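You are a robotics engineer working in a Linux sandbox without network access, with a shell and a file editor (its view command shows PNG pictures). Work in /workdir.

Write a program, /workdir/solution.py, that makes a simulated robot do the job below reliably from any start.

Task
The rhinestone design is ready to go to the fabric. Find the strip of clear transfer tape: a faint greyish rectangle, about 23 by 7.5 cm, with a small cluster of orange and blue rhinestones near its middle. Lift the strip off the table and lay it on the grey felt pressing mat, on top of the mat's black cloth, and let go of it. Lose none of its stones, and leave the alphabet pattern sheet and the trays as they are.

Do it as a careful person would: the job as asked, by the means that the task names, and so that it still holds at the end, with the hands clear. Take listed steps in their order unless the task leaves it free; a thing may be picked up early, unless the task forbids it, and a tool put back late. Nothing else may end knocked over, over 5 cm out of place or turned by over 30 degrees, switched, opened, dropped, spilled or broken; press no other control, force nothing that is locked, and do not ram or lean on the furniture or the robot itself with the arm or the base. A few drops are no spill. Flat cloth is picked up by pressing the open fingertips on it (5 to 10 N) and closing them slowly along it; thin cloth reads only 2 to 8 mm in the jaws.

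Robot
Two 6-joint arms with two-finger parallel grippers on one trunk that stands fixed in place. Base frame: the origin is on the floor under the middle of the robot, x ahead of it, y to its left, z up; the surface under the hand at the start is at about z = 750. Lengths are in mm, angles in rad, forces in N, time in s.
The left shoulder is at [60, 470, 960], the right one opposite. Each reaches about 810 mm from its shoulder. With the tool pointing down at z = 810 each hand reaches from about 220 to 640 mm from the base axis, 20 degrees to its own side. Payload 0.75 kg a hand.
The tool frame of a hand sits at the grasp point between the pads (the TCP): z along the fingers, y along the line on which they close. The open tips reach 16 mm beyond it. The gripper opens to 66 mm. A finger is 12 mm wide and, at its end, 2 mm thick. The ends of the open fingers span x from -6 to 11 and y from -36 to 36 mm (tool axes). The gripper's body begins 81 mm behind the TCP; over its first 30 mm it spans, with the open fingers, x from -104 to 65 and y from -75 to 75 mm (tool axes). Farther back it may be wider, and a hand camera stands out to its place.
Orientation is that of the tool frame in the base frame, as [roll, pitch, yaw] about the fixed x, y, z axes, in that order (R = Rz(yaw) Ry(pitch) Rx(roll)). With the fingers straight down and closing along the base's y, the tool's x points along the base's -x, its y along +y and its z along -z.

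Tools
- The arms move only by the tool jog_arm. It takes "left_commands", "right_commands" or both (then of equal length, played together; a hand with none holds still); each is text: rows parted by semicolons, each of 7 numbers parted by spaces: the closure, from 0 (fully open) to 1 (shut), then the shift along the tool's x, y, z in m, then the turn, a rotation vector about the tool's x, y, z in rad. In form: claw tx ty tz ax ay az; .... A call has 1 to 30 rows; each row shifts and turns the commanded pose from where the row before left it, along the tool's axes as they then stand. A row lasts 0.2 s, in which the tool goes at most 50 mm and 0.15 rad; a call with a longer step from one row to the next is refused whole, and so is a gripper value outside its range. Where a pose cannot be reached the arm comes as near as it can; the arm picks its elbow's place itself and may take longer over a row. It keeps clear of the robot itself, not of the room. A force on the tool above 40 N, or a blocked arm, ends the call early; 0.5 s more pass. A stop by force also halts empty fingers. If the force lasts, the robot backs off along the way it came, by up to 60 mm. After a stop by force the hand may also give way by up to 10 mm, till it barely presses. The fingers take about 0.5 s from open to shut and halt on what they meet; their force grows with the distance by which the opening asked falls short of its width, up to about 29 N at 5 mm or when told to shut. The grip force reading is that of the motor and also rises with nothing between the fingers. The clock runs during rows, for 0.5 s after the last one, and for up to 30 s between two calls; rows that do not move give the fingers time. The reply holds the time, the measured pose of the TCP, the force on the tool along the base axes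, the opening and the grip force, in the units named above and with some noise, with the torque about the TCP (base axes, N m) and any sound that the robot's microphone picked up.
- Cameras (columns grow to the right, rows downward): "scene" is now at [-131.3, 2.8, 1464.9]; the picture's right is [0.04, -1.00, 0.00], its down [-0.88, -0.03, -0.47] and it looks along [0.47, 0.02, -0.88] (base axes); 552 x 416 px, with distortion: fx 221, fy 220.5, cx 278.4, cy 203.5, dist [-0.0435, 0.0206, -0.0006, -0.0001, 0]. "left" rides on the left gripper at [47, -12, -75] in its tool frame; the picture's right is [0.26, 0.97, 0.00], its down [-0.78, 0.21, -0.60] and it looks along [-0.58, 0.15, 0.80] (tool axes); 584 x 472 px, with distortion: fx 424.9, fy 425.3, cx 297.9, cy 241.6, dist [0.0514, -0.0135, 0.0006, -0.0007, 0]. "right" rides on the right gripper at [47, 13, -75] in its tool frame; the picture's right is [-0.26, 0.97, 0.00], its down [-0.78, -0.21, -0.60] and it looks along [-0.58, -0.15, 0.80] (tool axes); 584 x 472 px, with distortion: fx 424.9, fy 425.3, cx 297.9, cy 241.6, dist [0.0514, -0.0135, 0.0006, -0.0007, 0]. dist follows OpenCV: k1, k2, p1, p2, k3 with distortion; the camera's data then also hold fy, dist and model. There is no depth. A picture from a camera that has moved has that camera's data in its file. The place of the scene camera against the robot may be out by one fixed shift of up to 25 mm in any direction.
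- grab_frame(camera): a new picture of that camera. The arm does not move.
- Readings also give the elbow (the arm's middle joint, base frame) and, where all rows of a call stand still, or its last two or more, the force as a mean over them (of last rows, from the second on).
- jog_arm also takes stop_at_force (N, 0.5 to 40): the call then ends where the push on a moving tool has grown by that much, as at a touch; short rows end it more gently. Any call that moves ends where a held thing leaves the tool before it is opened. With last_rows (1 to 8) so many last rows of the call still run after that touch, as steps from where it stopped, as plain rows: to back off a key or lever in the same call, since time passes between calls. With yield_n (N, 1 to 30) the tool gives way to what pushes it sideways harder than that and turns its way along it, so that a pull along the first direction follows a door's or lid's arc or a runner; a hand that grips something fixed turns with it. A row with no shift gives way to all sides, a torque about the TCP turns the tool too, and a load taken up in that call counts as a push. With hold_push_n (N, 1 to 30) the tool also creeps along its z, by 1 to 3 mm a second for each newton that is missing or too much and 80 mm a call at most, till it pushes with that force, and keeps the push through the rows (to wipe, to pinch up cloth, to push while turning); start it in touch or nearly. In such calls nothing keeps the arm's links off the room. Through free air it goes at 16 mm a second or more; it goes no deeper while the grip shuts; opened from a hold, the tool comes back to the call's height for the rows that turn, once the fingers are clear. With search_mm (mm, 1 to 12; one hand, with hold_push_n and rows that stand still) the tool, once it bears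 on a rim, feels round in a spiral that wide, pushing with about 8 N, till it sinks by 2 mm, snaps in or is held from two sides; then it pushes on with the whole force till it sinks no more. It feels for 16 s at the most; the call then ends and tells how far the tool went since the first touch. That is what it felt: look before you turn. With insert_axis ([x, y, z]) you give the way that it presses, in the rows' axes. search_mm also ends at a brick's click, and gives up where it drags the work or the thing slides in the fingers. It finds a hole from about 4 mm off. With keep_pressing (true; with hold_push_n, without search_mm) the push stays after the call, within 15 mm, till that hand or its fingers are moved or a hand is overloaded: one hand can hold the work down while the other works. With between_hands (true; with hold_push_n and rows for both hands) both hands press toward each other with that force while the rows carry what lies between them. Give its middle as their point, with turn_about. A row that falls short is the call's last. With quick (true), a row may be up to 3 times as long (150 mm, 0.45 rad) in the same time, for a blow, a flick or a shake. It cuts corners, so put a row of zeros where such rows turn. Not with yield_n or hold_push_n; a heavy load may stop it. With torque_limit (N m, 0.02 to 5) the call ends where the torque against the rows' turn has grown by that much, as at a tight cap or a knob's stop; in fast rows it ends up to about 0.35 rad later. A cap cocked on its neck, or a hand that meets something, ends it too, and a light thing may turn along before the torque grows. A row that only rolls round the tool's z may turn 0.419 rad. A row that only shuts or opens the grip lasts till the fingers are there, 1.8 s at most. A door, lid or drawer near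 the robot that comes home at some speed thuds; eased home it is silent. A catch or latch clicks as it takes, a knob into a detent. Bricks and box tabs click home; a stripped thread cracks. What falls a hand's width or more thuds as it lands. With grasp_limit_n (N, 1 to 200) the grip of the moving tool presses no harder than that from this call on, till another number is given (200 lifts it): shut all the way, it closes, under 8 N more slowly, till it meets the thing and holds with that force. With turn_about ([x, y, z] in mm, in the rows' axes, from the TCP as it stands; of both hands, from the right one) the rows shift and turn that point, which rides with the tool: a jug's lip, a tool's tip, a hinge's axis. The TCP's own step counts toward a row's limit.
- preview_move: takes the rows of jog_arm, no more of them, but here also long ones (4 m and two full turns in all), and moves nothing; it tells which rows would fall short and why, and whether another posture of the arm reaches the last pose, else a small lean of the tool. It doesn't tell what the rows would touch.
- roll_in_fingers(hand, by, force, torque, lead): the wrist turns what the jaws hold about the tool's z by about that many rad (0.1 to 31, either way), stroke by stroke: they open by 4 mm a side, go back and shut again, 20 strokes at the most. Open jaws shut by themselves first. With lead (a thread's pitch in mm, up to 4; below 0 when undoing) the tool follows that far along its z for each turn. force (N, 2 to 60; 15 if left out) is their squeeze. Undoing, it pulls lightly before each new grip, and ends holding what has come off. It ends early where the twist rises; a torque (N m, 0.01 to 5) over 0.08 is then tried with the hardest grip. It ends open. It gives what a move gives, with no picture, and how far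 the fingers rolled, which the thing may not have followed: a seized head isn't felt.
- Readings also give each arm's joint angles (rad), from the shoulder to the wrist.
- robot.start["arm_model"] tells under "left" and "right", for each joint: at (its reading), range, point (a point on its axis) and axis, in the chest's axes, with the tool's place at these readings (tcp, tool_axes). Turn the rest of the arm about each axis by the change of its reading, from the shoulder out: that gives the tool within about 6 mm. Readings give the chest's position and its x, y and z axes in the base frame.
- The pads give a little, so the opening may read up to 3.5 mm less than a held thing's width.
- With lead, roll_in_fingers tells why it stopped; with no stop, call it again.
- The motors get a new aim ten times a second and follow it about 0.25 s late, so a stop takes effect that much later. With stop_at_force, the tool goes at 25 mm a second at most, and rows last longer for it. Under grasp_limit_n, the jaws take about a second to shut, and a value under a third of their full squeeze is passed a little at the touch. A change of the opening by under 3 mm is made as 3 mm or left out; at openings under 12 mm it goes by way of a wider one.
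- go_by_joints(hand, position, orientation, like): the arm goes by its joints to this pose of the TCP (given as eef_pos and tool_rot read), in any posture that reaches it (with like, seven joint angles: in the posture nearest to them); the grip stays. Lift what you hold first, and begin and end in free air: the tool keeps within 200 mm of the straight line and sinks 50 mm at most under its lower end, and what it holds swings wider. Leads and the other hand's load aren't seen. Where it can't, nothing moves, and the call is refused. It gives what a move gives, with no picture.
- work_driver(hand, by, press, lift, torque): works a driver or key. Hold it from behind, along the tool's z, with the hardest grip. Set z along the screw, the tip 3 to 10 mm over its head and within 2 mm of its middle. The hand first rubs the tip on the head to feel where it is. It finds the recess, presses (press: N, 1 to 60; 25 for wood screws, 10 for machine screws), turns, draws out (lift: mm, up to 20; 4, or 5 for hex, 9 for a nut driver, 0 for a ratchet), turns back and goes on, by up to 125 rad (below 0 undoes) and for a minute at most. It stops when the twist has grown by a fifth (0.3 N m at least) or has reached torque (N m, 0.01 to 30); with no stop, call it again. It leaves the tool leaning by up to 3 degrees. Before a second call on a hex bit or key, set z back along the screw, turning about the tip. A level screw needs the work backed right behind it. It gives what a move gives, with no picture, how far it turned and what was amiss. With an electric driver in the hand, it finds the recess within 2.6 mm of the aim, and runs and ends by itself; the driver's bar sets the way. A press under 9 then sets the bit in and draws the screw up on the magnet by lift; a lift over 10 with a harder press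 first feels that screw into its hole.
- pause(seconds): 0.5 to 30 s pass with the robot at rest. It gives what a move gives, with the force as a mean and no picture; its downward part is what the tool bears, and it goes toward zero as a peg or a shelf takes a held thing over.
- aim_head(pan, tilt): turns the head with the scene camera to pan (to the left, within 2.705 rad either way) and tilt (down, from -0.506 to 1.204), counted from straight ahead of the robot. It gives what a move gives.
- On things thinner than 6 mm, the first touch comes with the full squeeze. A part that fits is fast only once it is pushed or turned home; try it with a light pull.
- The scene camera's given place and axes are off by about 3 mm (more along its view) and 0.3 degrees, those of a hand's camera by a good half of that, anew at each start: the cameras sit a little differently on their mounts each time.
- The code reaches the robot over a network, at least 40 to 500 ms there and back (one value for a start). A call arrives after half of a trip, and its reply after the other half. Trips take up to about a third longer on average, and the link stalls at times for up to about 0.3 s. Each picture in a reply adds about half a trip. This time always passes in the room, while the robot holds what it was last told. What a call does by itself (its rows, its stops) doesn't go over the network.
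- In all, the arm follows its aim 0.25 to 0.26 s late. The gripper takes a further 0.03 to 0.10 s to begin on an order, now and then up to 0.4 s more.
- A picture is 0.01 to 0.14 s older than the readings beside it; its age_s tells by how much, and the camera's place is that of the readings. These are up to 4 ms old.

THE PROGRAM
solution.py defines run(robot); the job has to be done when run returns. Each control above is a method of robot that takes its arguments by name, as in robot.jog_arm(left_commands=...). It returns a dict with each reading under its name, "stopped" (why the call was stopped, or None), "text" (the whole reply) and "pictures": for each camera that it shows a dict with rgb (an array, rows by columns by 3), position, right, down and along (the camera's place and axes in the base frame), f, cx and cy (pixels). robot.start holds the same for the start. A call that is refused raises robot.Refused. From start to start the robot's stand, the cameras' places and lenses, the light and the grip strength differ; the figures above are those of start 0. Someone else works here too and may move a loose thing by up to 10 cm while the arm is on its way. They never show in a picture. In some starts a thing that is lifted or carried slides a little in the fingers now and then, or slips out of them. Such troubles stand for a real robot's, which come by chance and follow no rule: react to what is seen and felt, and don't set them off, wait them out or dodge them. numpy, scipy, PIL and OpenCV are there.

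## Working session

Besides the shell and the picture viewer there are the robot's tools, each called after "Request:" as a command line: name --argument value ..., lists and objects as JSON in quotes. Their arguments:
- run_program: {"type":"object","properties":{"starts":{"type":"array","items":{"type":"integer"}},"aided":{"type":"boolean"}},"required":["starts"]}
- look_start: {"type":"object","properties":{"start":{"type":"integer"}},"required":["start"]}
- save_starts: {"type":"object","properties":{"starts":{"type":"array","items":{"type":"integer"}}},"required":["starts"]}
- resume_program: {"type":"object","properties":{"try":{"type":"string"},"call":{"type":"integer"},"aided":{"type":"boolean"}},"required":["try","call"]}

Start 0 reads:
time: 0.0
left_eef_pos: [353.5, 223.0, 963.2]
left_tool_rot: [3.135, -0.008, 3.14]
left_wrist_force: [-0.2, 0.9, 0.0]
left_torque: [0.01, -0.01, 0.04]
left_finger_gap: 65.9
left_gripper_force: 0.0
left_joint angles: [0.7, 0.131, 0.0, 1.731, 0.0, 1.29, 0.696]
left_elbow: [135.1, 407.1, 1249.9]
right_eef_pos: [339.0, -102.2, 1029.5]
right_tool_rot: [-3.131, -0.005, 3.14]
right_wrist_force: [-0.2, -0.1, -0.1]
right_torque: [-0.04, 0.01, 0.01]
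right_finger_gap: 65.9
right_gripper_force: 0.1
right_joint angles: [0.923, 0.37, 0.0, 1.162, -0.002, 1.62, 0.923]
right_elbow: [159.1, -339.1, 1217.9]
chest position: [-0.1, 0.1, 959.9]
chest axes: [[1.0, 0.0, 0.0], [0.0, 1.0, 0.0], [0.0, 0.0, 1.0]]
head pan, tilt: [0.037, 1.086]
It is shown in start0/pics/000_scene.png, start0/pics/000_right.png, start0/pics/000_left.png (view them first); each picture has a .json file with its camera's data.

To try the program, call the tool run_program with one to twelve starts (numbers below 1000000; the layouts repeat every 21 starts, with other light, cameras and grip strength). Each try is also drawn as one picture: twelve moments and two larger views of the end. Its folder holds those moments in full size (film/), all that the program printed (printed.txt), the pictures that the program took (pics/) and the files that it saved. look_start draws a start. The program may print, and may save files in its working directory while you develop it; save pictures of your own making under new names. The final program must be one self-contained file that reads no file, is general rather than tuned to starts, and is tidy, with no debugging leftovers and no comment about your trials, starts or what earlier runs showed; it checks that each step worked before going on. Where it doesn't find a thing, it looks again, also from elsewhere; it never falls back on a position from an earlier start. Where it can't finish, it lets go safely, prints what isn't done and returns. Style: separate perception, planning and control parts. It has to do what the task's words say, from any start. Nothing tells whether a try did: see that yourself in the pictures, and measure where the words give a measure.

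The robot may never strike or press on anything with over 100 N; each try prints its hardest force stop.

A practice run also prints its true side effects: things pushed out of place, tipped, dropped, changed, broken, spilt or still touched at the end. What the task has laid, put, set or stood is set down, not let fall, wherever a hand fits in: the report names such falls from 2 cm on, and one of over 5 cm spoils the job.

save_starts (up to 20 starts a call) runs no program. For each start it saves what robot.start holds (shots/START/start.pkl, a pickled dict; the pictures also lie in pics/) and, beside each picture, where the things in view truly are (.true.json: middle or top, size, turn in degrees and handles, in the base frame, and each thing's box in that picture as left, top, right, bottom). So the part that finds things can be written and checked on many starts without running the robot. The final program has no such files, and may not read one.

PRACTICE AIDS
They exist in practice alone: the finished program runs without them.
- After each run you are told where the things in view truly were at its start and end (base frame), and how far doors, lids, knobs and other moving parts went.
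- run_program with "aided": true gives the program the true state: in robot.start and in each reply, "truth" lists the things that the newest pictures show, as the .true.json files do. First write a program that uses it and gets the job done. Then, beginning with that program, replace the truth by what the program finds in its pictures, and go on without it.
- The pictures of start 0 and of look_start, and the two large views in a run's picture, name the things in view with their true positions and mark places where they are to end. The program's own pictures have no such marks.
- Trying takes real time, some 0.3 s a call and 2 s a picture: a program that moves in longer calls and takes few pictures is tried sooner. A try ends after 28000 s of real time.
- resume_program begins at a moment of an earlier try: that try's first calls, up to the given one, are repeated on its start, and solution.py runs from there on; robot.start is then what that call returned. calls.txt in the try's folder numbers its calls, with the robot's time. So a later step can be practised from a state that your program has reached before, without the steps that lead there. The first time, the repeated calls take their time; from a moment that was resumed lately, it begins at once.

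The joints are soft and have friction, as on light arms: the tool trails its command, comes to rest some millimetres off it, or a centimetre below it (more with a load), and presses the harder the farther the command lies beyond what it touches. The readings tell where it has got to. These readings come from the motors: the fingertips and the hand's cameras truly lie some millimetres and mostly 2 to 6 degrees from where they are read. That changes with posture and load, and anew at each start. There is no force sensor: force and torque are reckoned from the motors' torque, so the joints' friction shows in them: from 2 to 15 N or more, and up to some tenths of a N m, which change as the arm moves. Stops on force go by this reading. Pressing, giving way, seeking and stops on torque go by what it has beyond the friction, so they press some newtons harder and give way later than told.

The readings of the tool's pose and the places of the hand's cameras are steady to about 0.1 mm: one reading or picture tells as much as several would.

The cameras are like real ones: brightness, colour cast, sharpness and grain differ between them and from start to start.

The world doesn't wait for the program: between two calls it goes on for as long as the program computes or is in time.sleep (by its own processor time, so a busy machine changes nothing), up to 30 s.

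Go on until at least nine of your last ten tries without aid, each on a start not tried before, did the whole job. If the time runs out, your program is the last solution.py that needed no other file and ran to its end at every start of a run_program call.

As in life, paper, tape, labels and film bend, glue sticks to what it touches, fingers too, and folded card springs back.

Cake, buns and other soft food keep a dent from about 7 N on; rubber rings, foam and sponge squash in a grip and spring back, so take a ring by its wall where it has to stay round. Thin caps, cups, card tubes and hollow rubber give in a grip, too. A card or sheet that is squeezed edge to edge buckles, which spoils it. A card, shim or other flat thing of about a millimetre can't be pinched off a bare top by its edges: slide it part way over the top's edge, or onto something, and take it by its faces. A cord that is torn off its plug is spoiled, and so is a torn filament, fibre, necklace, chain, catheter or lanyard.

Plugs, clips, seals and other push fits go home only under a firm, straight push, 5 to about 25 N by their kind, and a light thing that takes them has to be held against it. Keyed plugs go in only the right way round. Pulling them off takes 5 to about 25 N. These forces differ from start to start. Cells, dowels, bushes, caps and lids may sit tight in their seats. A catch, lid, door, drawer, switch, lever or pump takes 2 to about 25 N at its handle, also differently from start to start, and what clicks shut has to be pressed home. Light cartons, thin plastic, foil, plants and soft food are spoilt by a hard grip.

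```bash
cd /workdir; ls -laR . | head -50; for f in start0/pics/*.json; do echo $f; cat $f; echo; done; nproc; python3 -c "import cv2, scipy, numpy, sys; print(cv2.__version__, scipy.__version__, numpy.__version__, sys.version)"
```

```text
.:
total 16
drwxr-xr-x  4 agent agent 4096 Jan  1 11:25 .
drwxr-xr-x 22 root  root  4096 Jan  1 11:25 ..
drwxr-xr-x  2 agent agent 4096 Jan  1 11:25 pics
drwxr-xr-x  3 agent agent 4096 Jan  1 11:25 start0

./pics:
total 8
drwxr-xr-x 2 agent agent 4096 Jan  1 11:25 .
drwxr-xr-x 4 agent agent 4096 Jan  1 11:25 ..

./start0:
total 12
drwxr-xr-x 3 agent agent 4096 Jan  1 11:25 .
drwxr-xr-x 4 agent agent 4096 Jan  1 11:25 ..
drwxr-xr-x 2 agent agent 4096 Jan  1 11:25 pics

./start0/pics:
total 888
drwxr-xr-x 2 agent agent   4096 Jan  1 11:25 .
drwxr-xr-x 3 agent agent   4096 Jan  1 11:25 ..
-rw-r--r-- 1 agent agent    273 Jan  1  1970 000_left.json
-rw-r--r-- 1 agent agent 306577 Jan  1  1970 000_left.png
-rw-r--r-- 1 agent agent    277 Jan  1  1970 000_right.json
-rw-r--r-- 1 agent agent 319873 Jan  1  1970 000_right.png
-rw-r--r-- 1 agent agent    274 Jan  1  1970 000_scene.json
-rw-r--r-- 1 agent agent 255911 Jan  1  1970 000_scene.png
start0/pics/000_left.json
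{"position": [308.0, 209.9, 1040.5], "right": [-0.2547, 0.967, 0.0087], "down": [0.7814, 0.2005, 0.591], "along": [0.5698, 0.1574, -0.8066], "f": 424.9, "cx": 297.9, "cy": 241.6, "fy": 425.3, "dist": [0.0514, -0.0135, 0.0006, -0.0007, 0], "model": "radial", "age_s": 0.049}
start0/pics/000_right.json
{"position": [293.6, -88.6, 1104.8], "right": [0.2567, 0.9664, -0.0119], "down": [0.7792, -0.1998, 0.5941], "along": [0.5718, -0.1619, -0.8043], "f": 424.9, "cx": 297.9, "cy": 241.6, "fy": 425.3, "dist": [0.0514, -0.0135, 0.0006, -0.0007, 0], "model": "radial", "age_s": 0.024}
start0/pics/000_scene.json
{"position": [-131.3, 2.8, 1464.9], "right": [0.037, -0.9993, 0.0], "down": [-0.8843, -0.0327, -0.4657], "along": [0.4654, 0.0172, -0.8849], "f": 221.0, "cx": 278.4, "cy": 203.5, "fy": 220.5, "dist": [-0.0435, 0.0206, -0.0006, -0.0001, 0], "model": "radial", "age_s": 0.048}
2
4.12.0 1.16.1 2.3.5 3.13.15 (main, Aug  5 2026, 12:25:43) [GCC 15.3.0]
```

View /workdir/start0/pics/000_scene.png

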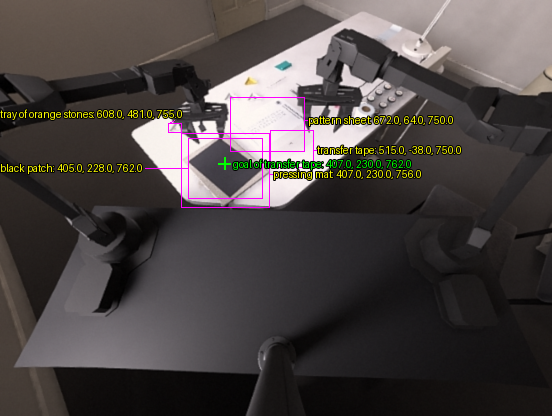

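View /workdir/start0/pics/000_right.png

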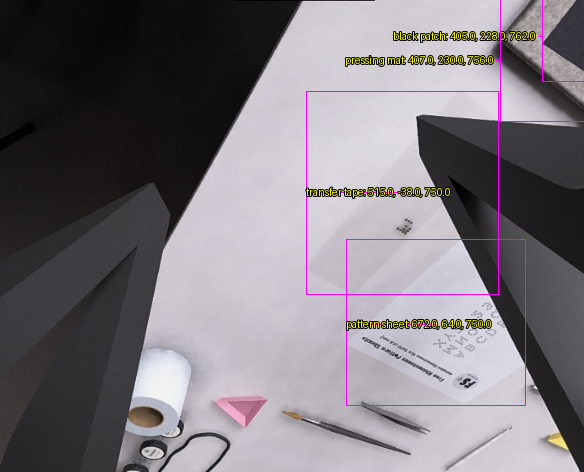

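View /workdir/start0/pics/000_left.png

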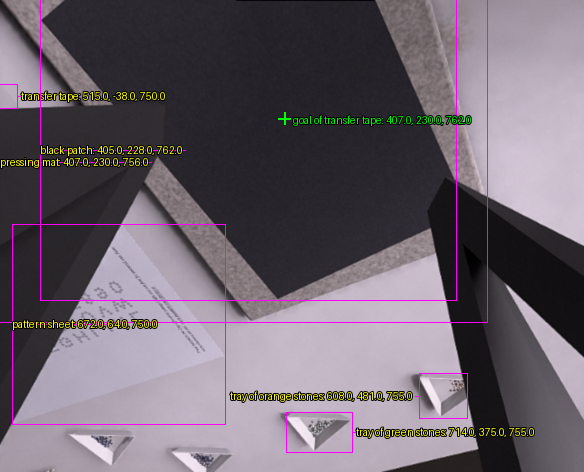

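Request:
save_starts --starts '[0,1,2,3,4,5,6,7,8,9,10,11,12,13,14,15,16,17,18,19]'

```text
shots/0: start.pkl, pics/000_scene.true.json, pics/000_right.true.json, pics/000_left.true.json
shots/1: start.pkl, pics/000_scene.true.json, pics/000_right.true.json, pics/000_left.true.json
shots/2: start.pkl, pics/000_scene.true.json, pics/000_right.true.json, pics/000_left.true.json
shots/3: start.pkl, pics/000_scene.true.json, pics/000_right.true.json, pics/000_left.true.json
shots/4: start.pkl, pics/000_scene.true.json, pics/000_right.true.json, pics/000_left.true.json
shots/5: start.pkl, pics/000_scene.true.json, pics/000_right.true.json, pics/000_left.true.json
shots/6: start.pkl, pics/000_scene.true.json, pics/000_right.true.json, pics/000_left.true.json
shots/7: start.pkl, pics/000_scene.true.json, pics/000_right.true.json, pics/000_left.true.json
shots/8: start.pkl, pics/000_scene.true.json, pics/000_right.true.json, pics/000_left.true.json
shots/9: start.pkl, pics/000_scene.true.json, pics/000_right.true.json, pics/000_left.true.json
shots/10: start.pkl, pics/000_scene.true.json, pics/000_right.true.json, pics/000_left.true.json
shots/11: start.pkl, pics/000_scene.true.json, pics/000_right.true.json, pics/000_left.true.json
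shots/12: start.pkl, pics/000_scene.true.json, pics/000_right.true.json, pics/000_left.true.json
shots/13: start.pkl, pics/000_scene.true.json, pics/000_right.true.json, pics/000_left.true.json
shots/14: start.pkl, pics/000_scene.true.json, pics/000_right.true.json, pics/000_left.true.json
shots/15: start.pkl, pics/000_scene.true.json, pics/000_right.true.json, pics/000_left.true.json
shots/16: start.pkl, pics/000_scene.true.json, pics/000_right.true.json, pics/000_left.true.json
shots/17: start.pkl, pics/000_scene.true.json, pics/000_right.true.json, pics/000_left.true.json
shots/18: start.pkl, pics/000_scene.true.json, pics/000_right.true.json, pics/000_left.true.json
shots/19: start.pkl, pics/000_scene.true.json, pics/000_right.true.json, pics/000_left.true.json
```

Request:
save_starts --starts '[20,21,22,23,24,25,26,27,28,29,30,31,32,33,34,35,36,37,38,39]'

```text
shots/20: start.pkl, pics/000_scene.true.json, pics/000_right.true.json, pics/000_left.true.json
shots/21: start.pkl, pics/000_scene.true.json, pics/000_right.true.json, pics/000_left.true.json
shots/22: start.pkl, pics/000_scene.true.json, pics/000_right.true.json, pics/000_left.true.json
shots/23: start.pkl, pics/000_scene.true.json, pics/000_right.true.json, pics/000_left.true.json
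shots/24: start.pkl, pics/000_scene.true.json, pics/000_right.true.json, pics/000_left.true.json
shots/25: start.pkl, pics/000_scene.true.json, pics/000_right.true.json, pics/000_left.true.json
shots/26: start.pkl, pics/000_scene.true.json, pics/000_right.true.json, pics/000_left.true.json
shots/27: start.pkl, pics/000_scene.true.json, pics/000_right.true.json, pics/000_left.true.json
shots/28: start.pkl, pics/000_scene.true.json, pics/000_right.true.json, pics/000_left.true.json
shots/29: start.pkl, pics/000_scene.true.json, pics/000_right.true.json, pics/000_left.true.json
shots/30: start.pkl, pics/000_scene.true.json, pics/000_right.true.json, pics/000_left.true.json
shots/31: start.pkl, pics/000_scene.true.json, pics/000_right.true.json, pics/000_left.true.json
shots/32: start.pkl, pics/000_scene.true.json, pics/000_right.true.json, pics/000_left.true.json
shots/33: start.pkl, pics/000_scene.true.json, pics/000_right.true.json, pics/000_left.true.json
shots/34: start.pkl, pics/000_scene.true.json, pics/000_right.true.json, pics/000_left.true.json
shots/35: start.pkl, pics/000_scene.true.json, pics/000_right.true.json, pics/000_left.true.json
shots/36: start.pkl, pics/000_scene.true.json, pics/000_right.true.json, pics/000_left.true.json
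shots/37: start.pkl, pics/000_scene.true.json, pics/000_right.true.json, pics/000_left.true.json
shots/38: start.pkl, pics/000_scene.true.json, pics/000_right.true.json, pics/000_left.true.json
shots/39: start.pkl, pics/000_scene.true.json, pics/000_right.true.json, pics/000_left.true.json
```

```bash
cd /workdir; ls shots/0 shots/0/pics; for f in shots/0/pics/*.true.json; do echo $f; cat $f; echo; done; python3 -c "
import pickle
d=pickle.load(open('shots/0/start.pkl','rb'))
for k,v in d.items():
    if k=='pictures':
        for c,p in v.items(): print(c,{a:(b if a!='rgb' else b.shape) for a,b in p.items()})
    else: print(k,repr(v))
"
```

```text
shots/0:
pics
start.pkl

shots/0/pics:
000_left.json
000_left.png
000_left.true.json
000_right.json
000_right.png
000_right.true.json
000_scene.json
000_scene.png
000_scene.true.json
shots/0/pics/000_left.true.json
{"time_s": 0.0, "things": [{"name": "transfer tape", "centre": [515.0, -38.0, 750.0], "corners": [[568.0, -143.0, 750.0], [617.0, -96.0, 750.0], [463.0, 68.0, 750.0], [413.0, 21.0, 750.0]], "top_z": 750.0, "own_corners": [[617.0, -96.0, 750.0], [463.0, 68.0, 750.0], [413.0, 21.0, 750.0], [568.0, -143.0, 750.0]], "lies_open": 1.0, "box": [-3, 84, 17, 108]}, {"name": "pressing mat", "top": [407.0, 230.0, 762.0], "size": [280.0, 210.0], "yaw": -135.0}, {"name": "black patch", "centre": [405.0, 228.0, 762.0], "corners": [[260.0, 187.0, 762.0], [390.0, 78.0, 762.0], [551.0, 270.0, 762.0], [420.0, 379.0, 762.0]], "top_z": 762.0, "own_corners": [[420.0, 379.0, 762.0], [260.0, 187.0, 762.0], [390.0, 78.0, 762.0], [551.0, 270.0, 762.0]], "lies_open": 1.0, "box": [40, -3, 456, 300]}, {"name": "pressing mat", "centre": [407.0, 230.0, 756.0], "size": [290.0, 220.0, 12.0], "yaw": -135.0, "tilt": 0, "foot_top_z": [750.0, 762.0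], "box": [-3, -4, 487, 322]}, {"name": "pattern sheet", "centre": [672.0, 64.0, 750.0], "corners": [[694.0, -117.0, 750.0], [849.0, 25.0, 750.0], [649.0, 244.0, 750.0], [494.0, 102.0, 750.0]], "top_z": 750.0, "own_corners": [[849.0, 25.0, 750.0], [649.0, 244.0, 750.0], [494.0, 102.0, 750.0], [694.0, -117.0, 750.0]], "lies_open": 1.0, "box": [12, 224, 225, 424]}, {"name": "tray of orange stones", "centre": [608.0, 481.0, 755.0], "size": [64.0, 74.0, 10.0], "yaw": 135.0, "tilt": 0, "foot_top_z": [750.0, 760.0], "box": [419, 373, 467, 418]}, {"name": "tray of green stones", "centre": [714.0, 375.0, 755.0], "size": [64.0, 74.0, 10.0], "yaw": 135.0, "tilt": 0, "foot_top_z": [750.0, 760.0], "box": [286, 412, 352, 452]}]}
shots/0/pics/000_right.true.json
{"time_s": 0.0, "things": [{"name": "transfer tape", "centre": [515.0, -38.0, 750.0], "corners": [[568.0, -143.0, 750.0], [617.0, -96.0, 750.0], [463.0, 68.0, 750.0], [413.0, 21.0, 750.0]], "top_z": 750.0, "own_corners": [[617.0, -96.0, 750.0], [463.0, 68.0, 750.0], [413.0, 21.0, 750.0], [568.0, -143.0, 750.0]], "lies_open": 1.0, "box": [306, 91, 498, 294]}, {"name": "pressing mat", "top": [407.0, 230.0, 762.0], "size": [280.0, 210.0], "yaw": -135.0}, {"name": "black patch", "centre": [405.0, 228.0, 762.0], "corners": [[260.0, 187.0, 762.0], [390.0, 78.0, 762.0], [551.0, 270.0, 762.0], [420.0, 379.0, 762.0]], "top_z": 762.0, "own_corners": [[420.0, 379.0, 762.0], [260.0, 187.0, 762.0], [390.0, 78.0, 762.0], [551.0, 270.0, 762.0]], "lies_open": 1.0, "box": [542, -4, 599, 81]}, {"name": "pressing mat", "centre": [407.0, 230.0, 756.0], "size": [290.0, 220.0, 12.0], "yaw": -135.0, "tilt": 0, "foot_top_z": [750.0, 762.0], "box": [500, -4, 599, 121]}, {"name": "pattern sheet", "centre": [672.0, 64.0, 750.0], "corners": [[694.0, -117.0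, 750.0], [849.0, 25.0, 750.0], [649.0, 244.0, 750.0], [494.0, 102.0, 750.0]], "top_z": 750.0, "own_corners": [[849.0, 25.0, 750.0], [649.0, 244.0, 750.0], [494.0, 102.0, 750.0], [694.0, -117.0, 750.0]], "lies_open": 1.0, "box": [346, 239, 525, 405]}, {"name": "tray of orange stones", "centre": [608.0, 481.0, 755.0], "size": [64.0, 74.0, 10.0], "yaw": 135.0, "tilt": 0, "foot_top_z": [750.0, 760.0]}, {"name": "tray of green stones", "centre": [714.0, 375.0, 755.0], "size": [64.0, 74.0, 10.0], "yaw": 135.0, "tilt": 0, "foot_top_z": [750.0, 760.0]}]}
shots/0/pics/000_scene.true.json
{"time_s": 0.0, "things": [{"name": "transfer tape", "centre": [515.0, -38.0, 750.0], "corners": [[568.0, -143.0, 750.0], [617.0, -96.0, 750.0], [463.0, 68.0, 750.0], [413.0, 21.0, 750.0]], "top_z": 750.0, "own_corners": [[617.0, -96.0, 750.0], [463.0, 68.0, 750.0], [413.0, 21.0, 750.0], [568.0, -143.0, 750.0]], "lies_open": 1.0, "box": [270, 130, 313, 167]}, {"name": "pressing mat", "top": [407.0, 230.0, 762.0], "size": [280.0, 210.0], "yaw": -135.0}, {"name": "black patch", "centre": [405.0, 228.0, 762.0], "corners": [[260.0, 187.0, 762.0], [390.0, 78.0, 762.0], [551.0, 270.0, 762.0], [420.0, 379.0, 762.0]], "top_z": 762.0, "own_corners": [[420.0, 379.0, 762.0], [260.0, 187.0, 762.0], [390.0, 78.0, 762.0], [551.0, 270.0, 762.0]], "lies_open": 1.0, "box": [188, 138, 262, 198]}, {"name": "pressing mat", "centre": [407.0, 230.0, 756.0], "size": [290.0, 220.0, 12.0], "yaw": -135.0, "tilt": 0, "foot_top_z": [750.0, 762.0], "box": [181, 133, 269, 207]}, {"name": "pattern sheet", "centre": [672.0, 64.0, 750.0], "corners": [[694.0, -117.0, 750.0], [849.0, 25.0, 750.0], [649.0, 244.0, 750.0], [494.0, 102.0, 750.0]], "top_z": 750.0, "own_corners": [[849.0, 25.0, 750.0], [649.0, 244.0, 750.0], [494.0, 102.0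, 750.0], [694.0, -117.0, 750.0]], "lies_open": 1.0, "box": [230, 97, 304, 151]}, {"name": "tray of orange stones", "centre": [608.0, 481.0, 755.0], "size": [64.0, 74.0, 10.0], "yaw": 135.0, "tilt": 0, "foot_top_z": [750.0, 760.0], "box": [168, 123, 181, 132]}, {"name": "tray of green stones", "centre": [714.0, 375.0, 755.0], "size": [64.0, 74.0, 10.0], "yaw": 135.0, "tilt": 0, "foot_top_z": [750.0, 760.0]}]}
stopped None
text 'time: 0.0\nleft_eef_pos: [353.5, 223.0, 963.2]\nleft_tool_rot: [3.135, -0.008, 3.14]\nleft_wrist_force: [-0.2, 0.9, 0.0]\nleft_torque: [0.01, -0.01, 0.04]\nleft_finger_gap: 65.9\nleft_gripper_force: 0.0\nleft_joint angles: [0.7, 0.131, 0.0, 1.731, 0.0, 1.29, 0.696]\nleft_elbow: [135.1, 407.1, 1249.9]\nright_eef_pos: [339.0, -102.2, 1029.5]\nright_tool_rot: [-3.131, -0.005, 3.14]\nright_wrist_force: [-0.2, -0.1, -0.1]\nright_torque: [-0.04, 0.01, 0.01]\nright_finger_gap: 65.9\nright_gripper_force: 0.1\nright_joint angles: [0.923, 0.37, 0.0, 1.162, -0.002, 1.62, 0.923]\nright_elbow: [159.1, -339.1, 1217.9]\nchest position: [-0.1, 0.1, 959.9]\nchest axes: [[1.0, 0.0, 0.0], [0.0, 1.0, 0.0], [0.0, 0.0, 1.0]]\nhead pan, tilt: [0.037, 1.086]'
time 0.0
left_eef_pos [353.5, 223.0, 963.2]
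left_tool_rot [3.135, -0.008, 3.14]
left_wrist_force [-0.2, 0.9, 0.0]
left_torque [0.01, -0.01, 0.04]
left_finger_gap 65.9
left_gripper_force 0.0
left_joint angles [0.7, 0.131, 0.0, 1.731, 0.0, 1.29, 0.696]
left_elbow [135.1, 407.1, 1249.9]
right_eef_pos [339.0, -102.2, 1029.5]
right_tool_rot [-3.131, -0.005, 3.14]
right_wrist_force [-0.2, -0.1, -0.1]
right_torque [-0.04, 0.01, 0.01]
right_finger_gap 65.9
right_gripper_force 0.1
right_joint angles [0.923, 0.37, 0.0, 1.162, -0.002, 1.62, 0.923]
right_elbow [159.1, -339.1, 1217.9]
chest position [-0.1, 0.1, 959.9]
chest axes [[1.0, 0.0, 0.0], [0.0, 1.0, 0.0], [0.0, 0.0, 1.0]]
head pan, tilt [0.037, 1.086]
scene {'position': array([-131.3,    2.8, 1464.9]), 'right': array([ 0.037 , -0.9993,  0.    ]), 'down': array([-0.8843, -0.0327, -0.4657]), 'along': array([ 0.4654,  0.0172, -0.8849]), 'f': 221.0, 'cx': 278.4, 'cy': 203.5, 'fy': 220.5, 'dist': array([-0.0435,  0.0206, -0.0006, -0.0001,  0.    ]), 'model': 'radial', 'age_s': 0.048, 'rgb': (416, 552, 3)}
right {'position': array([ 293.6,  -88.6, 1104.8]), 'right': array([ 0.2567,  0.9664, -0.0119]), 'down': array([ 0.7792, -0.1998,  0.5941]), 'along': array([ 0.5718, -0.1619, -0.8043]), 'f': 424.9, 'cx': 297.9, 'cy': 241.6, 'fy': 425.3, 'dist': array([ 0.0514, -0.0135,  0.0006, -0.0007,  0.    ]), 'model': 'radial', 'age_s': 0.024, 'rgb': (472, 584, 3)}
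left {'position': array([ 308. ,  209.9, 1040.5]), 'right': array([-0.2547,  0.967 ,  0.0087]), 'down': array([0.7814, 0.2005, 0.591 ]), 'along': array([ 0.5698,  0.1574, -0.8066]), 'f': 424.9, 'cx': 297.9, 'cy': 241.6, 'fy': 425.3, 'dist': array([ 0.0514, -0.0135,  0.0006, -0.0007,  0.    ]), 'model': 'radial', 'age_s': 0.049, 'rgb': (472, 584, 3)}
arm_model {'left': {'at': [0.69935, 0.1316, 0.0, 1.73206, 0.00087, 1.28927, 0.69656], 'range': [[-3.05433, 3.05433], [-1.81514, 1.22173], [0.0, 0.0], [0.03491, 3.10669], [-3.05433, 3.05433], [-1.8326, 2.19911], [-3.05433, 3.05433]], 'point': [[60.0, 470.0, -48.0], [60.0, 470.0, 0.0], [60.0, 470.0, 0.0], [135.3, 406.7, 289.6], [281.9, 283.4, 231.9], [355.1, 221.8, 203.0], [354.2, 222.5, 98.3]], 'axis': [[0.0, 0.0, -1.0], [0.6437, 0.7653, 0.0], [0.0, 0.0, 0.0], [0.6437, 0.7653, 0.0], [-0.7327, 0.6163, 0.2887], [0.6435, 0.7654, -0.0008], [0.0092, -0.0067, 0.9999]], 'slides': [False, False, False, False, False, False, False], 'tcp': [353.4, 223.1, 3.3], 'tool_axes': [[-1.0, 0.0017, 0.0084], [0.0018, 1.0, 0.0067], [-0.0084, 0.0067, -0.9999]]}, 'right': {'at': [0.92241, 0.37053, 0.0, 1.16309, -0.0014, 1.61984, 0.92293], 'range': [[-3.05433, 3.05433], [-1.81514, 1.22173], [0.0, 0.0], [0.03491, 3.10669], [-3.05433, 3.05433], [-1.8326, 2.19911], [-3.05433, 3.05433]], 'point': [[60.0, -470.0, -48.1], [60.0, -470.0, 0.0], [60.0, -470.0, 0.0], [159.1, -339.2, 258.1], [279.8, -179.8, 265.5], [340.2, -100.2, 269.2], [339.5, -101.3, 164.5]], 'axis': [[0.0, 0.0, 1.0], [-0.7971, 0.6039, 0.0], [0.0, 0.0, 0.0], [-0.7971, 0.6039, 0.0], [0.6035, 0.7965, 0.0371], [-0.7971, 0.6039, -0.0013], [-0.0062, -0.0104, -0.9999]], 'slides': [False, False, False, False, False, False, False], 'tcp': [339.0, -102.3, 69.5], 'tool_axes': [[-1.0, 0.0014, 0.0054],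 [0.0013, 0.9999, -0.0104], [-0.0054, -0.0104, -0.9999]]}}
```

```bash
cd /workdir; cat > summ.py <<'E'
import pickle,json,numpy as np
for s in range(40):
    d=pickle.load(open(f'shots/{s}/start.pkl','rb'))
    T={}
    for c in ['scene','left','right']:
        for t in json.load(open(f'shots/{s}/pics/000_{c}.true.json'))['things']:
            if 'centre' in t: T[t['name']]=t
    def sh(t):
        oc=np.array(t['own_corners']); a=oc[1]-oc[0]; b=oc[2]-oc[1]
        if np.linalg.norm(a)<np.linalg.norm(b): a,b=b,a
        return f"{t['centre']} ang {np.degrees(np.arctan2(a[1],a[0]))%180:.0f} {np.linalg.norm(a):.0f}x{np.linalg.norm(b):.0f}"
    print(s,'tape',sh(T['transfer tape']),'| cloth',sh(T['black patch']),'| mat',T['pressing mat']['centre'],T['pressing mat']['size'],T['pressing mat']['yaw'],'| sheet',sh(T['pattern sheet']))
    print('    ',d['left_eef_pos'],d['right_eef_pos'],d['head pan, tilt'],d['pictures']['scene']['position'],d['chest position'],[k for k in T if k not in('transfer tape','black patch','pressing mat','pattern sheet')])
E
python3 summ.py
cat > mont.py <<'E'
import pickle,numpy as np,cv2,sys
for k in range(0,21,7):
  for c in ['scene']:
    ims=[]
    for s in range(k,k+7):
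        d=pickle.load(open(f'shots/{s}/start.pkl','rb'))
        im=d['pictures'][c]['rgb'][:260,60:500].copy()
        im=cv2.resize(im,None,fx=1.4,fy=1.4,interpolation=cv2.INTER_CUBIC)
        cv2.putText(im,str(s),(5,20),0,0.7,(255,255,0),2); ims.append(im)
    ims+= [np.zeros_like(ims[0])]*2
    cv2.imwrite(f'm_{c}_{k}.png',np.vstack([np.hstack(ims[i:i+3]) for i in (0,3,6)])[:,:,::-1])
E
python3 mont.py
```

```text
0 tape [515.0, -38.0, 750.0] ang 133 225x69 | cloth [405.0, 228.0, 762.0] ang 50 250x170 | mat [407.0, 230.0, 756.0] [290.0, 220.0, 12.0] -135.0 | sheet [672.0, 64.0, 750.0] ang 132 297x210
     [353.5, 223.0, 963.2] [339.0, -102.2, 1029.5] [0.037, 1.086] [-131.3    2.8 1464.9] [-0.1, 0.1, 959.9] ['tray of orange stones', 'tray of green stones']
1 tape [480.0, -73.0, 750.0] ang 133 226x68 | cloth [370.0, 193.0, 762.0] ang 50 250x170 | mat [371.0, 194.0, 756.0] [290.0, 220.0, 12.0] -135.0 | sheet [636.0, 28.0, 750.0] ang 132 297x210
     [316.6, 158.9, 1042.0] [396.9, -130.8, 967.3] [0.394, 0.827] [-118.1   37.  1487.3] [-0.2, 0.0, 960.2] ['roll of transfer tape', 'pink sorting tray']
2 tape [445.0, -38.0, 750.0] ang 133 226x69 | cloth [334.0, 228.0, 762.0] ang 50 251x170 | mat [336.0, 230.0, 756.0] [290.0, 220.0, 12.0] -135.0 | sheet [601.0, 64.0, 750.0] ang 133 297x210
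     [344.1, 280.9, 973.2] [286.8, -37.8, 937.7] [0.257, 0.984] [-125.3   21.5 1473.1] [0.2, 0.1, 960.0] ['tray of orange stones', 'tray of green stones']
3 tape [515.0, -38.0, 750.0] ang 133 225x69 | cloth [405.0, 228.0, 762.0] ang 50 250x170 | mat [407.0, 230.0, 756.0] [290.0, 220.0, 12.0] -135.0 | sheet [672.0, 64.0, 750.0] ang 132 297x210
     [449.7, 298.8, 977.7] [285.7, -45.8, 912.2] [0.344, 0.904] [-121.6   30.6 1480. ] [-0.2, 0.1, 960.1] ['tray of orange stones', 'tray of green stones', 'tray of purple stones']
4 tape [480.0, -73.0, 750.0] ang 133 226x68 | cloth [370.0, 193.0, 762.0] ang 50 250x170 | mat [371.0, 194.0, 756.0] [290.0, 220.0, 12.0] -135.0 | sheet [636.0, 28.0, 750.0] ang 132 297x210
     [370.1, 253.4, 1003.8] [285.2, -50.5, 911.7] [-0.033, 1.056] [-128.7   -2.6 1467.2] [-0.1, 0.1, 959.9] ['tray of orange stones', 'tray of green stones']
5 tape [445.0, -38.0, 750.0] ang 133 226x69 | cloth [334.0, 228.0, 762.0] ang 50 251x170 | mat [336.0, 230.0, 756.0] [290.0, 220.0, 12.0] -135.0 | sheet [601.0, 64.0, 750.0] ang 133 297x210
     [431.1, 296.5, 940.3] [283.9, -58.4, 1019.7] [0.161, 1.068] [-130.7   12.3 1466.3] [0.1, 0.1, 960.0] ['tray of orange stones', 'tray of green stones', 'tray of purple stones', 'tray of blue stones']
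6 tape [515.0, -38.0, 750.0] ang 133 225x69 | cloth [405.0, 228.0, 762.0] ang 50 250x170 | mat [407.0, 230.0, 756.0] [290.0, 220.0, 12.0] -135.0 | sheet [672.0, 64.0, 750.0] ang 132 297x210
     [402.7, 253.6, 1000.7] [339.4, -99.9, 1017.8] [0.063, 0.819] [-110.3    6.1 1488.2] [0.3, -0.0, 959.9] ['tray of orange stones', 'tray of green stones']
7 tape [480.0, -73.0, 750.0] ang 133 226x68 | cloth [370.0, 193.0, 762.0] ang 50 250x170 | mat [371.0, 194.0, 756.0] [290.0, 220.0, 12.0] -135.0 | sheet [636.0, 28.0, 750.0] ang 132 297x210
     [352.0, 226.4, 977.5] [392.9, -142.6, 976.8] [-0.093, 0.965] [-121.3   -8.  1474.8] [-0.2, 0.0, 960.1] ['tray of orange stones', 'roll of transfer tape', 'tray of green stones', 'pink sorting tray']
8 tape [445.0, -38.0, 750.0] ang 133 226x69 | cloth [334.0, 228.0, 762.0] ang 50 251x170 | mat [336.0, 230.0, 756.0] [290.0, 220.0, 12.0] -135.0 | sheet [601.0, 64.0, 750.0] ang 133 297x210
     [406.5, 343.9, 966.4] [288.6, -20.0, 938.0] [0.225, 1.084] [-133.    16.9 1465.1] [-0.1, -0.1, 959.9] ['tray of orange stones', 'tray of green stones', 'tray of purple stones']
9 tape [515.0, -38.0, 750.0] ang 133 225x69 | cloth [405.0, 228.0, 762.0] ang 50 250x170 | mat [407.0, 230.0, 756.0] [290.0, 220.0, 12.0] -135.0 | sheet [672.0, 64.0, 750.0] ang 132 297x210
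     [383.7, 305.0, 984.2] [341.0, -95.9, 1008.4] [0.417, 0.747] [-114.3   41.1 1495.3] [0.0, -0.1, 959.9] ['tray of orange stones', 'tray of green stones']
10 tape [480.0, -73.0, 750.0] ang 133 226x68 | cloth [370.0, 193.0, 762.0] ang 50 250x170 | mat [371.0, 194.0, 756.0] [290.0, 220.0, 12.0] -135.0 | sheet [636.0, 28.0, 750.0] ang 132 297x210
     [353.5, 222.9, 1042.3] [341.6, -95.5, 1015.0] [0.265, 0.806] [-112.8   25.6 1489.3] [-0.0, 0.0, 960.0] ['tray of orange stones']
11 tape [445.0, -38.0, 750.0] ang 133 226x69 | cloth [334.0, 228.0, 762.0] ang 50 251x170 | mat [336.0, 230.0, 756.0] [290.0, 220.0, 12.0] -135.0 | sheet [601.0, 64.0, 750.0] ang 133 297x210
     [359.0, 267.0, 1000.8] [343.9, -82.2, 976.7] [0.443, 0.962] [-129.1   37.  1474.9] [-0.1, 0.2, 959.9] ['tray of orange stones', 'tray of green stones', 'roll of transfer tape']
12 tape [515.0, -38.0, 750.0] ang 133 225x69 | cloth [405.0, 228.0, 762.0] ang 50 250x170 | mat [407.0, 230.0, 756.0] [290.0, 220.0, 12.0] -135.0 | sheet [672.0, 64.0, 750.0] ang 132 297x210
     [357.6, 217.2, 1025.1] [350.7, -47.8, 973.6] [0.145, 0.855] [-113.7   13.7 1484.6] [-0.0, 0.0, 960.1] ['tray of orange stones']
13 tape [480.0, -73.0, 750.0] ang 133 226x68 | cloth [370.0, 193.0, 762.0] ang 50 250x170 | mat [371.0, 194.0, 756.0] [290.0, 220.0, 12.0] -135.0 | sheet [636.0, 28.0, 750.0] ang 132 297x210
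     [370.0, 194.7, 959.0] [395.6, -134.8, 976.2] [-0.103, 0.988] [-123.3   -8.6 1472.7] [-0.1, -0.1, 960.0] ['tray of orange stones', 'tray of green stones', 'roll of transfer tape', 'pink sorting tray']
14 tape [445.0, -38.0, 750.0] ang 133 226x69 | cloth [334.0, 228.0, 762.0] ang 50 251x170 | mat [336.0, 230.0, 756.0] [290.0, 220.0, 12.0] -135.0 | sheet [601.0, 64.0, 750.0] ang 133 297x210
     [396.2, 274.7, 999.3] [349.8, -52.3, 987.2] [0.232, 0.953] [-122.3   20.  1475.8] [-0.0, -0.1, 960.0] ['tray of orange stones', 'tray of green stones', 'tray of purple stones', 'roll of transfer tape']
15 tape [515.0, -38.0, 750.0] ang 133 225x69 | cloth [405.0, 228.0, 762.0] ang 50 250x170 | mat [407.0, 230.0, 756.0] [290.0, 220.0, 12.0] -135.0 | sheet [672.0, 64.0, 750.0] ang 132 297x210
     [410.9, 245.4, 963.7] [347.7, -62.0, 962.3] [0.159, 0.815] [-111.2   15.4 1488.5] [0.1, -0.1, 960.2] ['tray of orange stones', 'tray of green stones']
16 tape [480.0, -73.0, 750.0] ang 133 226x68 | cloth [370.0, 193.0, 762.0] ang 50 250x170 | mat [371.0, 194.0, 756.0] [290.0, 220.0, 12.0] -135.0 | sheet [636.0, 28.0, 750.0] ang 132 297x210
     [375.4, 184.6, 994.3] [410.4, -75.1, 938.3] [0.407, 0.962] [-127.8   34.1 1474.9] [0.1, -0.0, 959.7] ['tray of orange stones', 'tray of green stones', 'roll of transfer tape', 'tweezer leg', 'tweezers', 'pink sorting tray']
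17 tape [445.0, -38.0, 750.0] ang 133 226x69 | cloth [334.0, 228.0, 762.0] ang 50 251x170 | mat [336.0, 230.0, 756.0] [290.0, 220.0, 12.0] -135.0 | sheet [601.0, 64.0, 750.0] ang 133 297x210
     [362.4, 282.1, 954.6] [286.8, -35.7, 911.7] [0.0, 1.049] [-128.    -0.  1467.8] [-0.0, -0.1, 960.0] ['tray of orange stones', 'tray of green stones', 'tray of purple stones']
18 tape [480.0, -73.0, 750.0] ang 133 226x68 | cloth [370.0, 193.0, 762.0] ang 50 250x170 | mat [371.0, 194.0, 756.0] [290.0, 220.0, 12.0] -135.0 | sheet [636.0, 28.0, 750.0] ang 132 297x210
     [410.4, 253.0, 937.4] [341.7, -91.4, 980.7] [0.347, 1.11] [-137.9   25.  1463.1] [-0.0, 0.0, 960.1] ['tray of orange stones', 'tray of green stones', 'tray of purple stones', 'tray of blue stones']
19 tape [445.0, -38.0, 750.0] ang 133 226x69 | cloth [334.0, 228.0, 762.0] ang 50 251x170 | mat [336.0, 230.0, 756.0] [290.0, 220.0, 12.0] -135.0 | sheet [601.0, 64.0, 750.0] ang 133 297x210
     [453.7, 350.4, 977.0] [282.9, -62.3, 955.5] [0.072, 0.983] [-122.6    6.  1473.2] [-0.1, 0.2, 959.7] ['tray of orange stones', 'tray of green stones', 'tray of purple stones', 'tray of blue stones']
20 tape [445.0, -38.0, 750.0] ang 133 226x69 | cloth [334.0, 228.0, 762.0] ang 50 251x170 | mat [336.0, 230.0, 756.0] [290.0, 220.0, 12.0] -135.0 | sheet [601.0, 64.0, 750.0] ang 133 297x210
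     [357.5, 296.5, 953.8] [289.5, -19.6, 1041.6] [-0.014, 0.853] [-1.1260e+02 -1.4000e+00  1.4848e+03] [-0.0, 0.1, 960.0] ['tray of orange stones', 'tray of green stones', 'tray of purple stones']
21 tape [515.0, -38.0, 750.0] ang 133 225x69 | cloth [405.0, 228.0, 762.0] ang 50 250x170 | mat [407.0, 230.0, 756.0] [290.0, 220.0, 12.0] -135.0 | sheet [672.0, 64.0, 750.0] ang 132 297x210
     [431.1, 354.8, 979.3] [282.3, -63.1, 912.1] [0.145, 1.096] [-133.    10.8 1464.1] [-0.1, 0.1, 959.9] ['tray of orange stones', 'tray of green stones']
22 tape [480.0, -73.0, 750.0] ang 133 226x68 | cloth [370.0, 193.0, 762.0] ang 50 250x170 | mat [371.0, 194.0, 756.0] [290.0, 220.0, 12.0] -135.0 | sheet [636.0, 28.0, 750.0] ang 132 297x210
     [447.6, 254.6, 963.7] [391.2, -146.6, 958.5] [0.225, 0.794] [-111.    21.9 1490.5] [-0.1, 0.0, 960.0] ['tray of orange stones', 'tray of green stones', 'roll of transfer tape', 'tray of purple stones', 'tray of blue stones', 'pink sorting tray']
23 tape [445.0, -38.0, 750.0] ang 133 226x69 | cloth [334.0, 228.0, 762.0] ang 50 251x170 | mat [336.0, 230.0, 756.0] [290.0, 220.0, 12.0] -135.0 | sheet [601.0, 64.0, 750.0] ang 133 297x210
     [369.9, 284.2, 1034.9] [288.2, -22.8, 942.9] [-0.052, 0.925] [-117.9   -4.7 1478.2] [-0.1, -0.1, 960.0] ['tray of orange stones', 'tray of green stones']
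24 tape [515.0, -38.0, 750.0] ang 133 225x69 | cloth [405.0, 228.0, 762.0] ang 50 250x170 | mat [407.0, 230.0, 756.0] [290.0, 220.0, 12.0] -135.0 | sheet [672.0, 64.0, 750.0] ang 132 297x210
     [395.1, 295.8, 989.6] [340.8, -95.4, 984.9] [0.173, 0.991] [-124.3   14.5 1472.6] [-0.1, -0.0, 960.0] ['tray of orange stones', 'tray of green stones']
25 tape [480.0, -73.0, 750.0] ang 133 226x68 | cloth [370.0, 193.0, 762.0] ang 50 250x170 | mat [371.0, 194.0, 756.0] [290.0, 220.0, 12.0] -135.0 | sheet [636.0, 28.0, 750.0] ang 132 297x210
     [361.5, 211.1, 966.5] [278.6, -80.4, 1041.3] [0.148, 0.85] [-113.3   13.9 1485.1] [-0.0, 0.0, 960.0] ['tray of orange stones', 'tray of green stones']
26 tape [445.0, -38.0, 750.0] ang 133 226x69 | cloth [334.0, 228.0, 762.0] ang 50 251x170 | mat [336.0, 230.0, 756.0] [290.0, 220.0, 12.0] -135.0 | sheet [601.0, 64.0, 750.0] ang 133 297x210
     [393.7, 307.5, 976.7] [351.6, -42.0, 985.1] [0.276, 0.867] [-117.    25.4 1483.5] [-0.0, 0.0, 960.0] ['tray of orange stones', 'tray of green stones', 'tray of purple stones']
27 tape [515.0, -38.0, 750.0] ang 133 225x69 | cloth [405.0, 228.0, 762.0] ang 50 250x170 | mat [407.0, 230.0, 756.0] [290.0, 220.0, 12.0] -135.0 | sheet [672.0, 64.0, 750.0] ang 132 297x210
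     [391.9, 266.3, 1003.3] [339.4, -100.5, 1038.7] [0.387, 0.859] [-119.9   35.5 1484.2] [0.1, 0.2, 959.9] ['tray of orange stones', 'tray of green stones']
28 tape [480.0, -73.0, 750.0] ang 133 226x68 | cloth [370.0, 193.0, 762.0] ang 50 250x170 | mat [371.0, 194.0, 756.0] [290.0, 220.0, 12.0] -135.0 | sheet [636.0, 28.0, 750.0] ang 132 297x210
     [373.3, 189.6, 1003.7] [336.7, -110.0, 1000.6] [0.332, 0.819] [-115.4   31.5 1488.2] [-0.1, -0.2, 960.1] ['tray of orange stones', 'tray of green stones']
29 tape [445.0, -38.0, 750.0] ang 133 226x69 | cloth [334.0, 228.0, 762.0] ang 50 251x170 | mat [336.0, 230.0, 756.0] [290.0, 220.0, 12.0] -135.0 | sheet [601.0, 64.0, 750.0] ang 133 297x210
     [414.2, 313.3, 937.2] [288.7, -20.7, 989.2] [0.229, 1.091] [-133.7   17.1 1464.5] [-0.0, -0.0, 960.0] ['tray of orange stones', 'tray of green stones', 'tray of purple stones', 'tray of blue stones']
30 tape [515.0, -38.0, 750.0] ang 133 225x69 | cloth [405.0, 228.0, 762.0] ang 50 250x170 | mat [407.0, 230.0, 756.0] [290.0, 220.0, 12.0] -135.0 | sheet [672.0, 64.0, 750.0] ang 132 297x210
     [438.6, 318.4, 972.6] [281.3, -68.0, 958.7] [0.187, 1.098] [-133.7   13.8 1464. ] [-0.1, 0.1, 959.9] ['tray of orange stones', 'tray of green stones', 'tray of purple stones']
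31 tape [480.0, -73.0, 750.0] ang 133 226x68 | cloth [370.0, 193.0, 762.0] ang 50 250x170 | mat [371.0, 194.0, 756.0] [290.0, 220.0, 12.0] -135.0 | sheet [636.0, 28.0, 750.0] ang 132 297x210
     [425.8, 283.5, 939.9] [284.4, -57.2, 1007.3] [0.227, 0.784] [-110.5   22.3 1491.4] [-0.2, 0.0, 960.0] ['tray of orange stones', 'tray of green stones', 'tray of purple stones', 'tray of blue stones']
32 tape [445.0, -38.0, 750.0] ang 133 226x69 | cloth [334.0, 228.0, 762.0] ang 50 251x170 | mat [336.0, 230.0, 756.0] [290.0, 220.0, 12.0] -135.0 | sheet [601.0, 64.0, 750.0] ang 133 297x210
     [445.3, 365.0, 949.8] [345.1, -76.9, 974.6] [0.4, 1.035] [-133.1   31.2 1468.9] [0.1, 0.0, 959.9] ['tray of orange stones', 'tray of green stones', 'tray of purple stones', 'tray of blue stones', 'roll of transfer tape']
33 tape [515.0, -38.0, 750.0] ang 133 225x69 | cloth [405.0, 228.0, 762.0] ang 50 250x170 | mat [407.0, 230.0, 756.0] [290.0, 220.0, 12.0] -135.0 | sheet [672.0, 64.0, 750.0] ang 132 297x210
     [402.4, 274.9, 944.2] [349.6, -55.9, 980.5] [0.372, 0.848] [-118.7   34.5 1485.3] [0.1, -0.1, 960.0] ['tray of orange stones', 'tray of green stones']
34 tape [480.0, -73.0, 750.0] ang 133 226x68 | cloth [370.0, 193.0, 762.0] ang 50 250x170 | mat [371.0, 194.0, 756.0] [290.0, 220.0, 12.0] -135.0 | sheet [636.0, 28.0, 750.0] ang 132 297x210
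     [479.9, 277.2, 936.1] [406.9, -92.8, 947.8] [0.183, 1.117] [-135.4   13.3 1462.6] [0.0, 0.1, 959.9] ['tray of orange stones', 'tray of green stones', 'tray of purple stones', 'tray of blue stones', 'roll of transfer tape', 'pink sorting tray']
35 tape [445.0, -38.0, 750.0] ang 133 226x69 | cloth [334.0, 228.0, 762.0] ang 50 251x170 | mat [336.0, 230.0, 756.0] [290.0, 220.0, 12.0] -135.0 | sheet [601.0, 64.0, 750.0] ang 133 297x210
     [428.9, 265.7, 1005.8] [342.1, -87.9, 912.1] [0.066, 1.098] [-132.5    5.  1464. ] [-0.1, -0.1, 960.1] ['tray of orange stones', 'tray of green stones', 'roll of transfer tape', 'tray of purple stones', 'tray of blue stones', 'pink sorting tray']
36 tape [515.0, -38.0, 750.0] ang 133 225x69 | cloth [405.0, 228.0, 762.0] ang 50 250x170 | mat [407.0, 230.0, 756.0] [290.0, 220.0, 12.0] -135.0 | sheet [672.0, 64.0, 750.0] ang 132 297x210
     [433.4, 281.7, 985.4] [285.2, -46.7, 949.0] [0.307, 0.932] [-122.5   26.8 1477.5] [0.0, -0.3, 959.9] ['tray of orange stones', 'tray of green stones']
37 tape [480.0, -73.0, 750.0] ang 133 226x68 | cloth [370.0, 193.0, 762.0] ang 50 250x170 | mat [371.0, 194.0, 756.0] [290.0, 220.0, 12.0] -135.0 | sheet [636.0, 28.0, 750.0] ang 132 297x210
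     [348.9, 230.5, 1040.9] [396.9, -129.0, 932.8] [0.377, 0.935] [-124.8   32.6 1477.3] [-0.0, 0.0, 960.0] ['roll of transfer tape', 'tray of orange stones', 'pink sorting tray']
38 tape [445.0, -38.0, 750.0] ang 133 226x69 | cloth [334.0, 228.0, 762.0] ang 50 251x170 | mat [336.0, 230.0, 756.0] [290.0, 220.0, 12.0] -135.0 | sheet [601.0, 64.0, 750.0] ang 133 297x210
     [446.5, 350.0, 1012.0] [282.4, -64.6, 1012.4] [0.126, 0.897] [-116.5   11.4 1480.7] [-0.0, -0.1, 960.0] ['tray of orange stones', 'tray of green stones', 'tray of purple stones']
39 tape [480.0, -73.0, 750.0] ang 133 226x68 | cloth [370.0, 193.0, 762.0] ang 50 250x170 | mat [371.0, 194.0, 756.0] [290.0, 220.0, 12.0] -135.0 | sheet [636.0, 28.0, 750.0] ang 132 297x210
     [478.8, 347.2, 981.6] [335.8, -110.9, 988.0] [0.195, 0.934] [-120.1   17.2 1477.5] [-0.1, 0.2, 960.0] ['tray of orange stones', 'tray of green stones', 'tray of purple stones']
```

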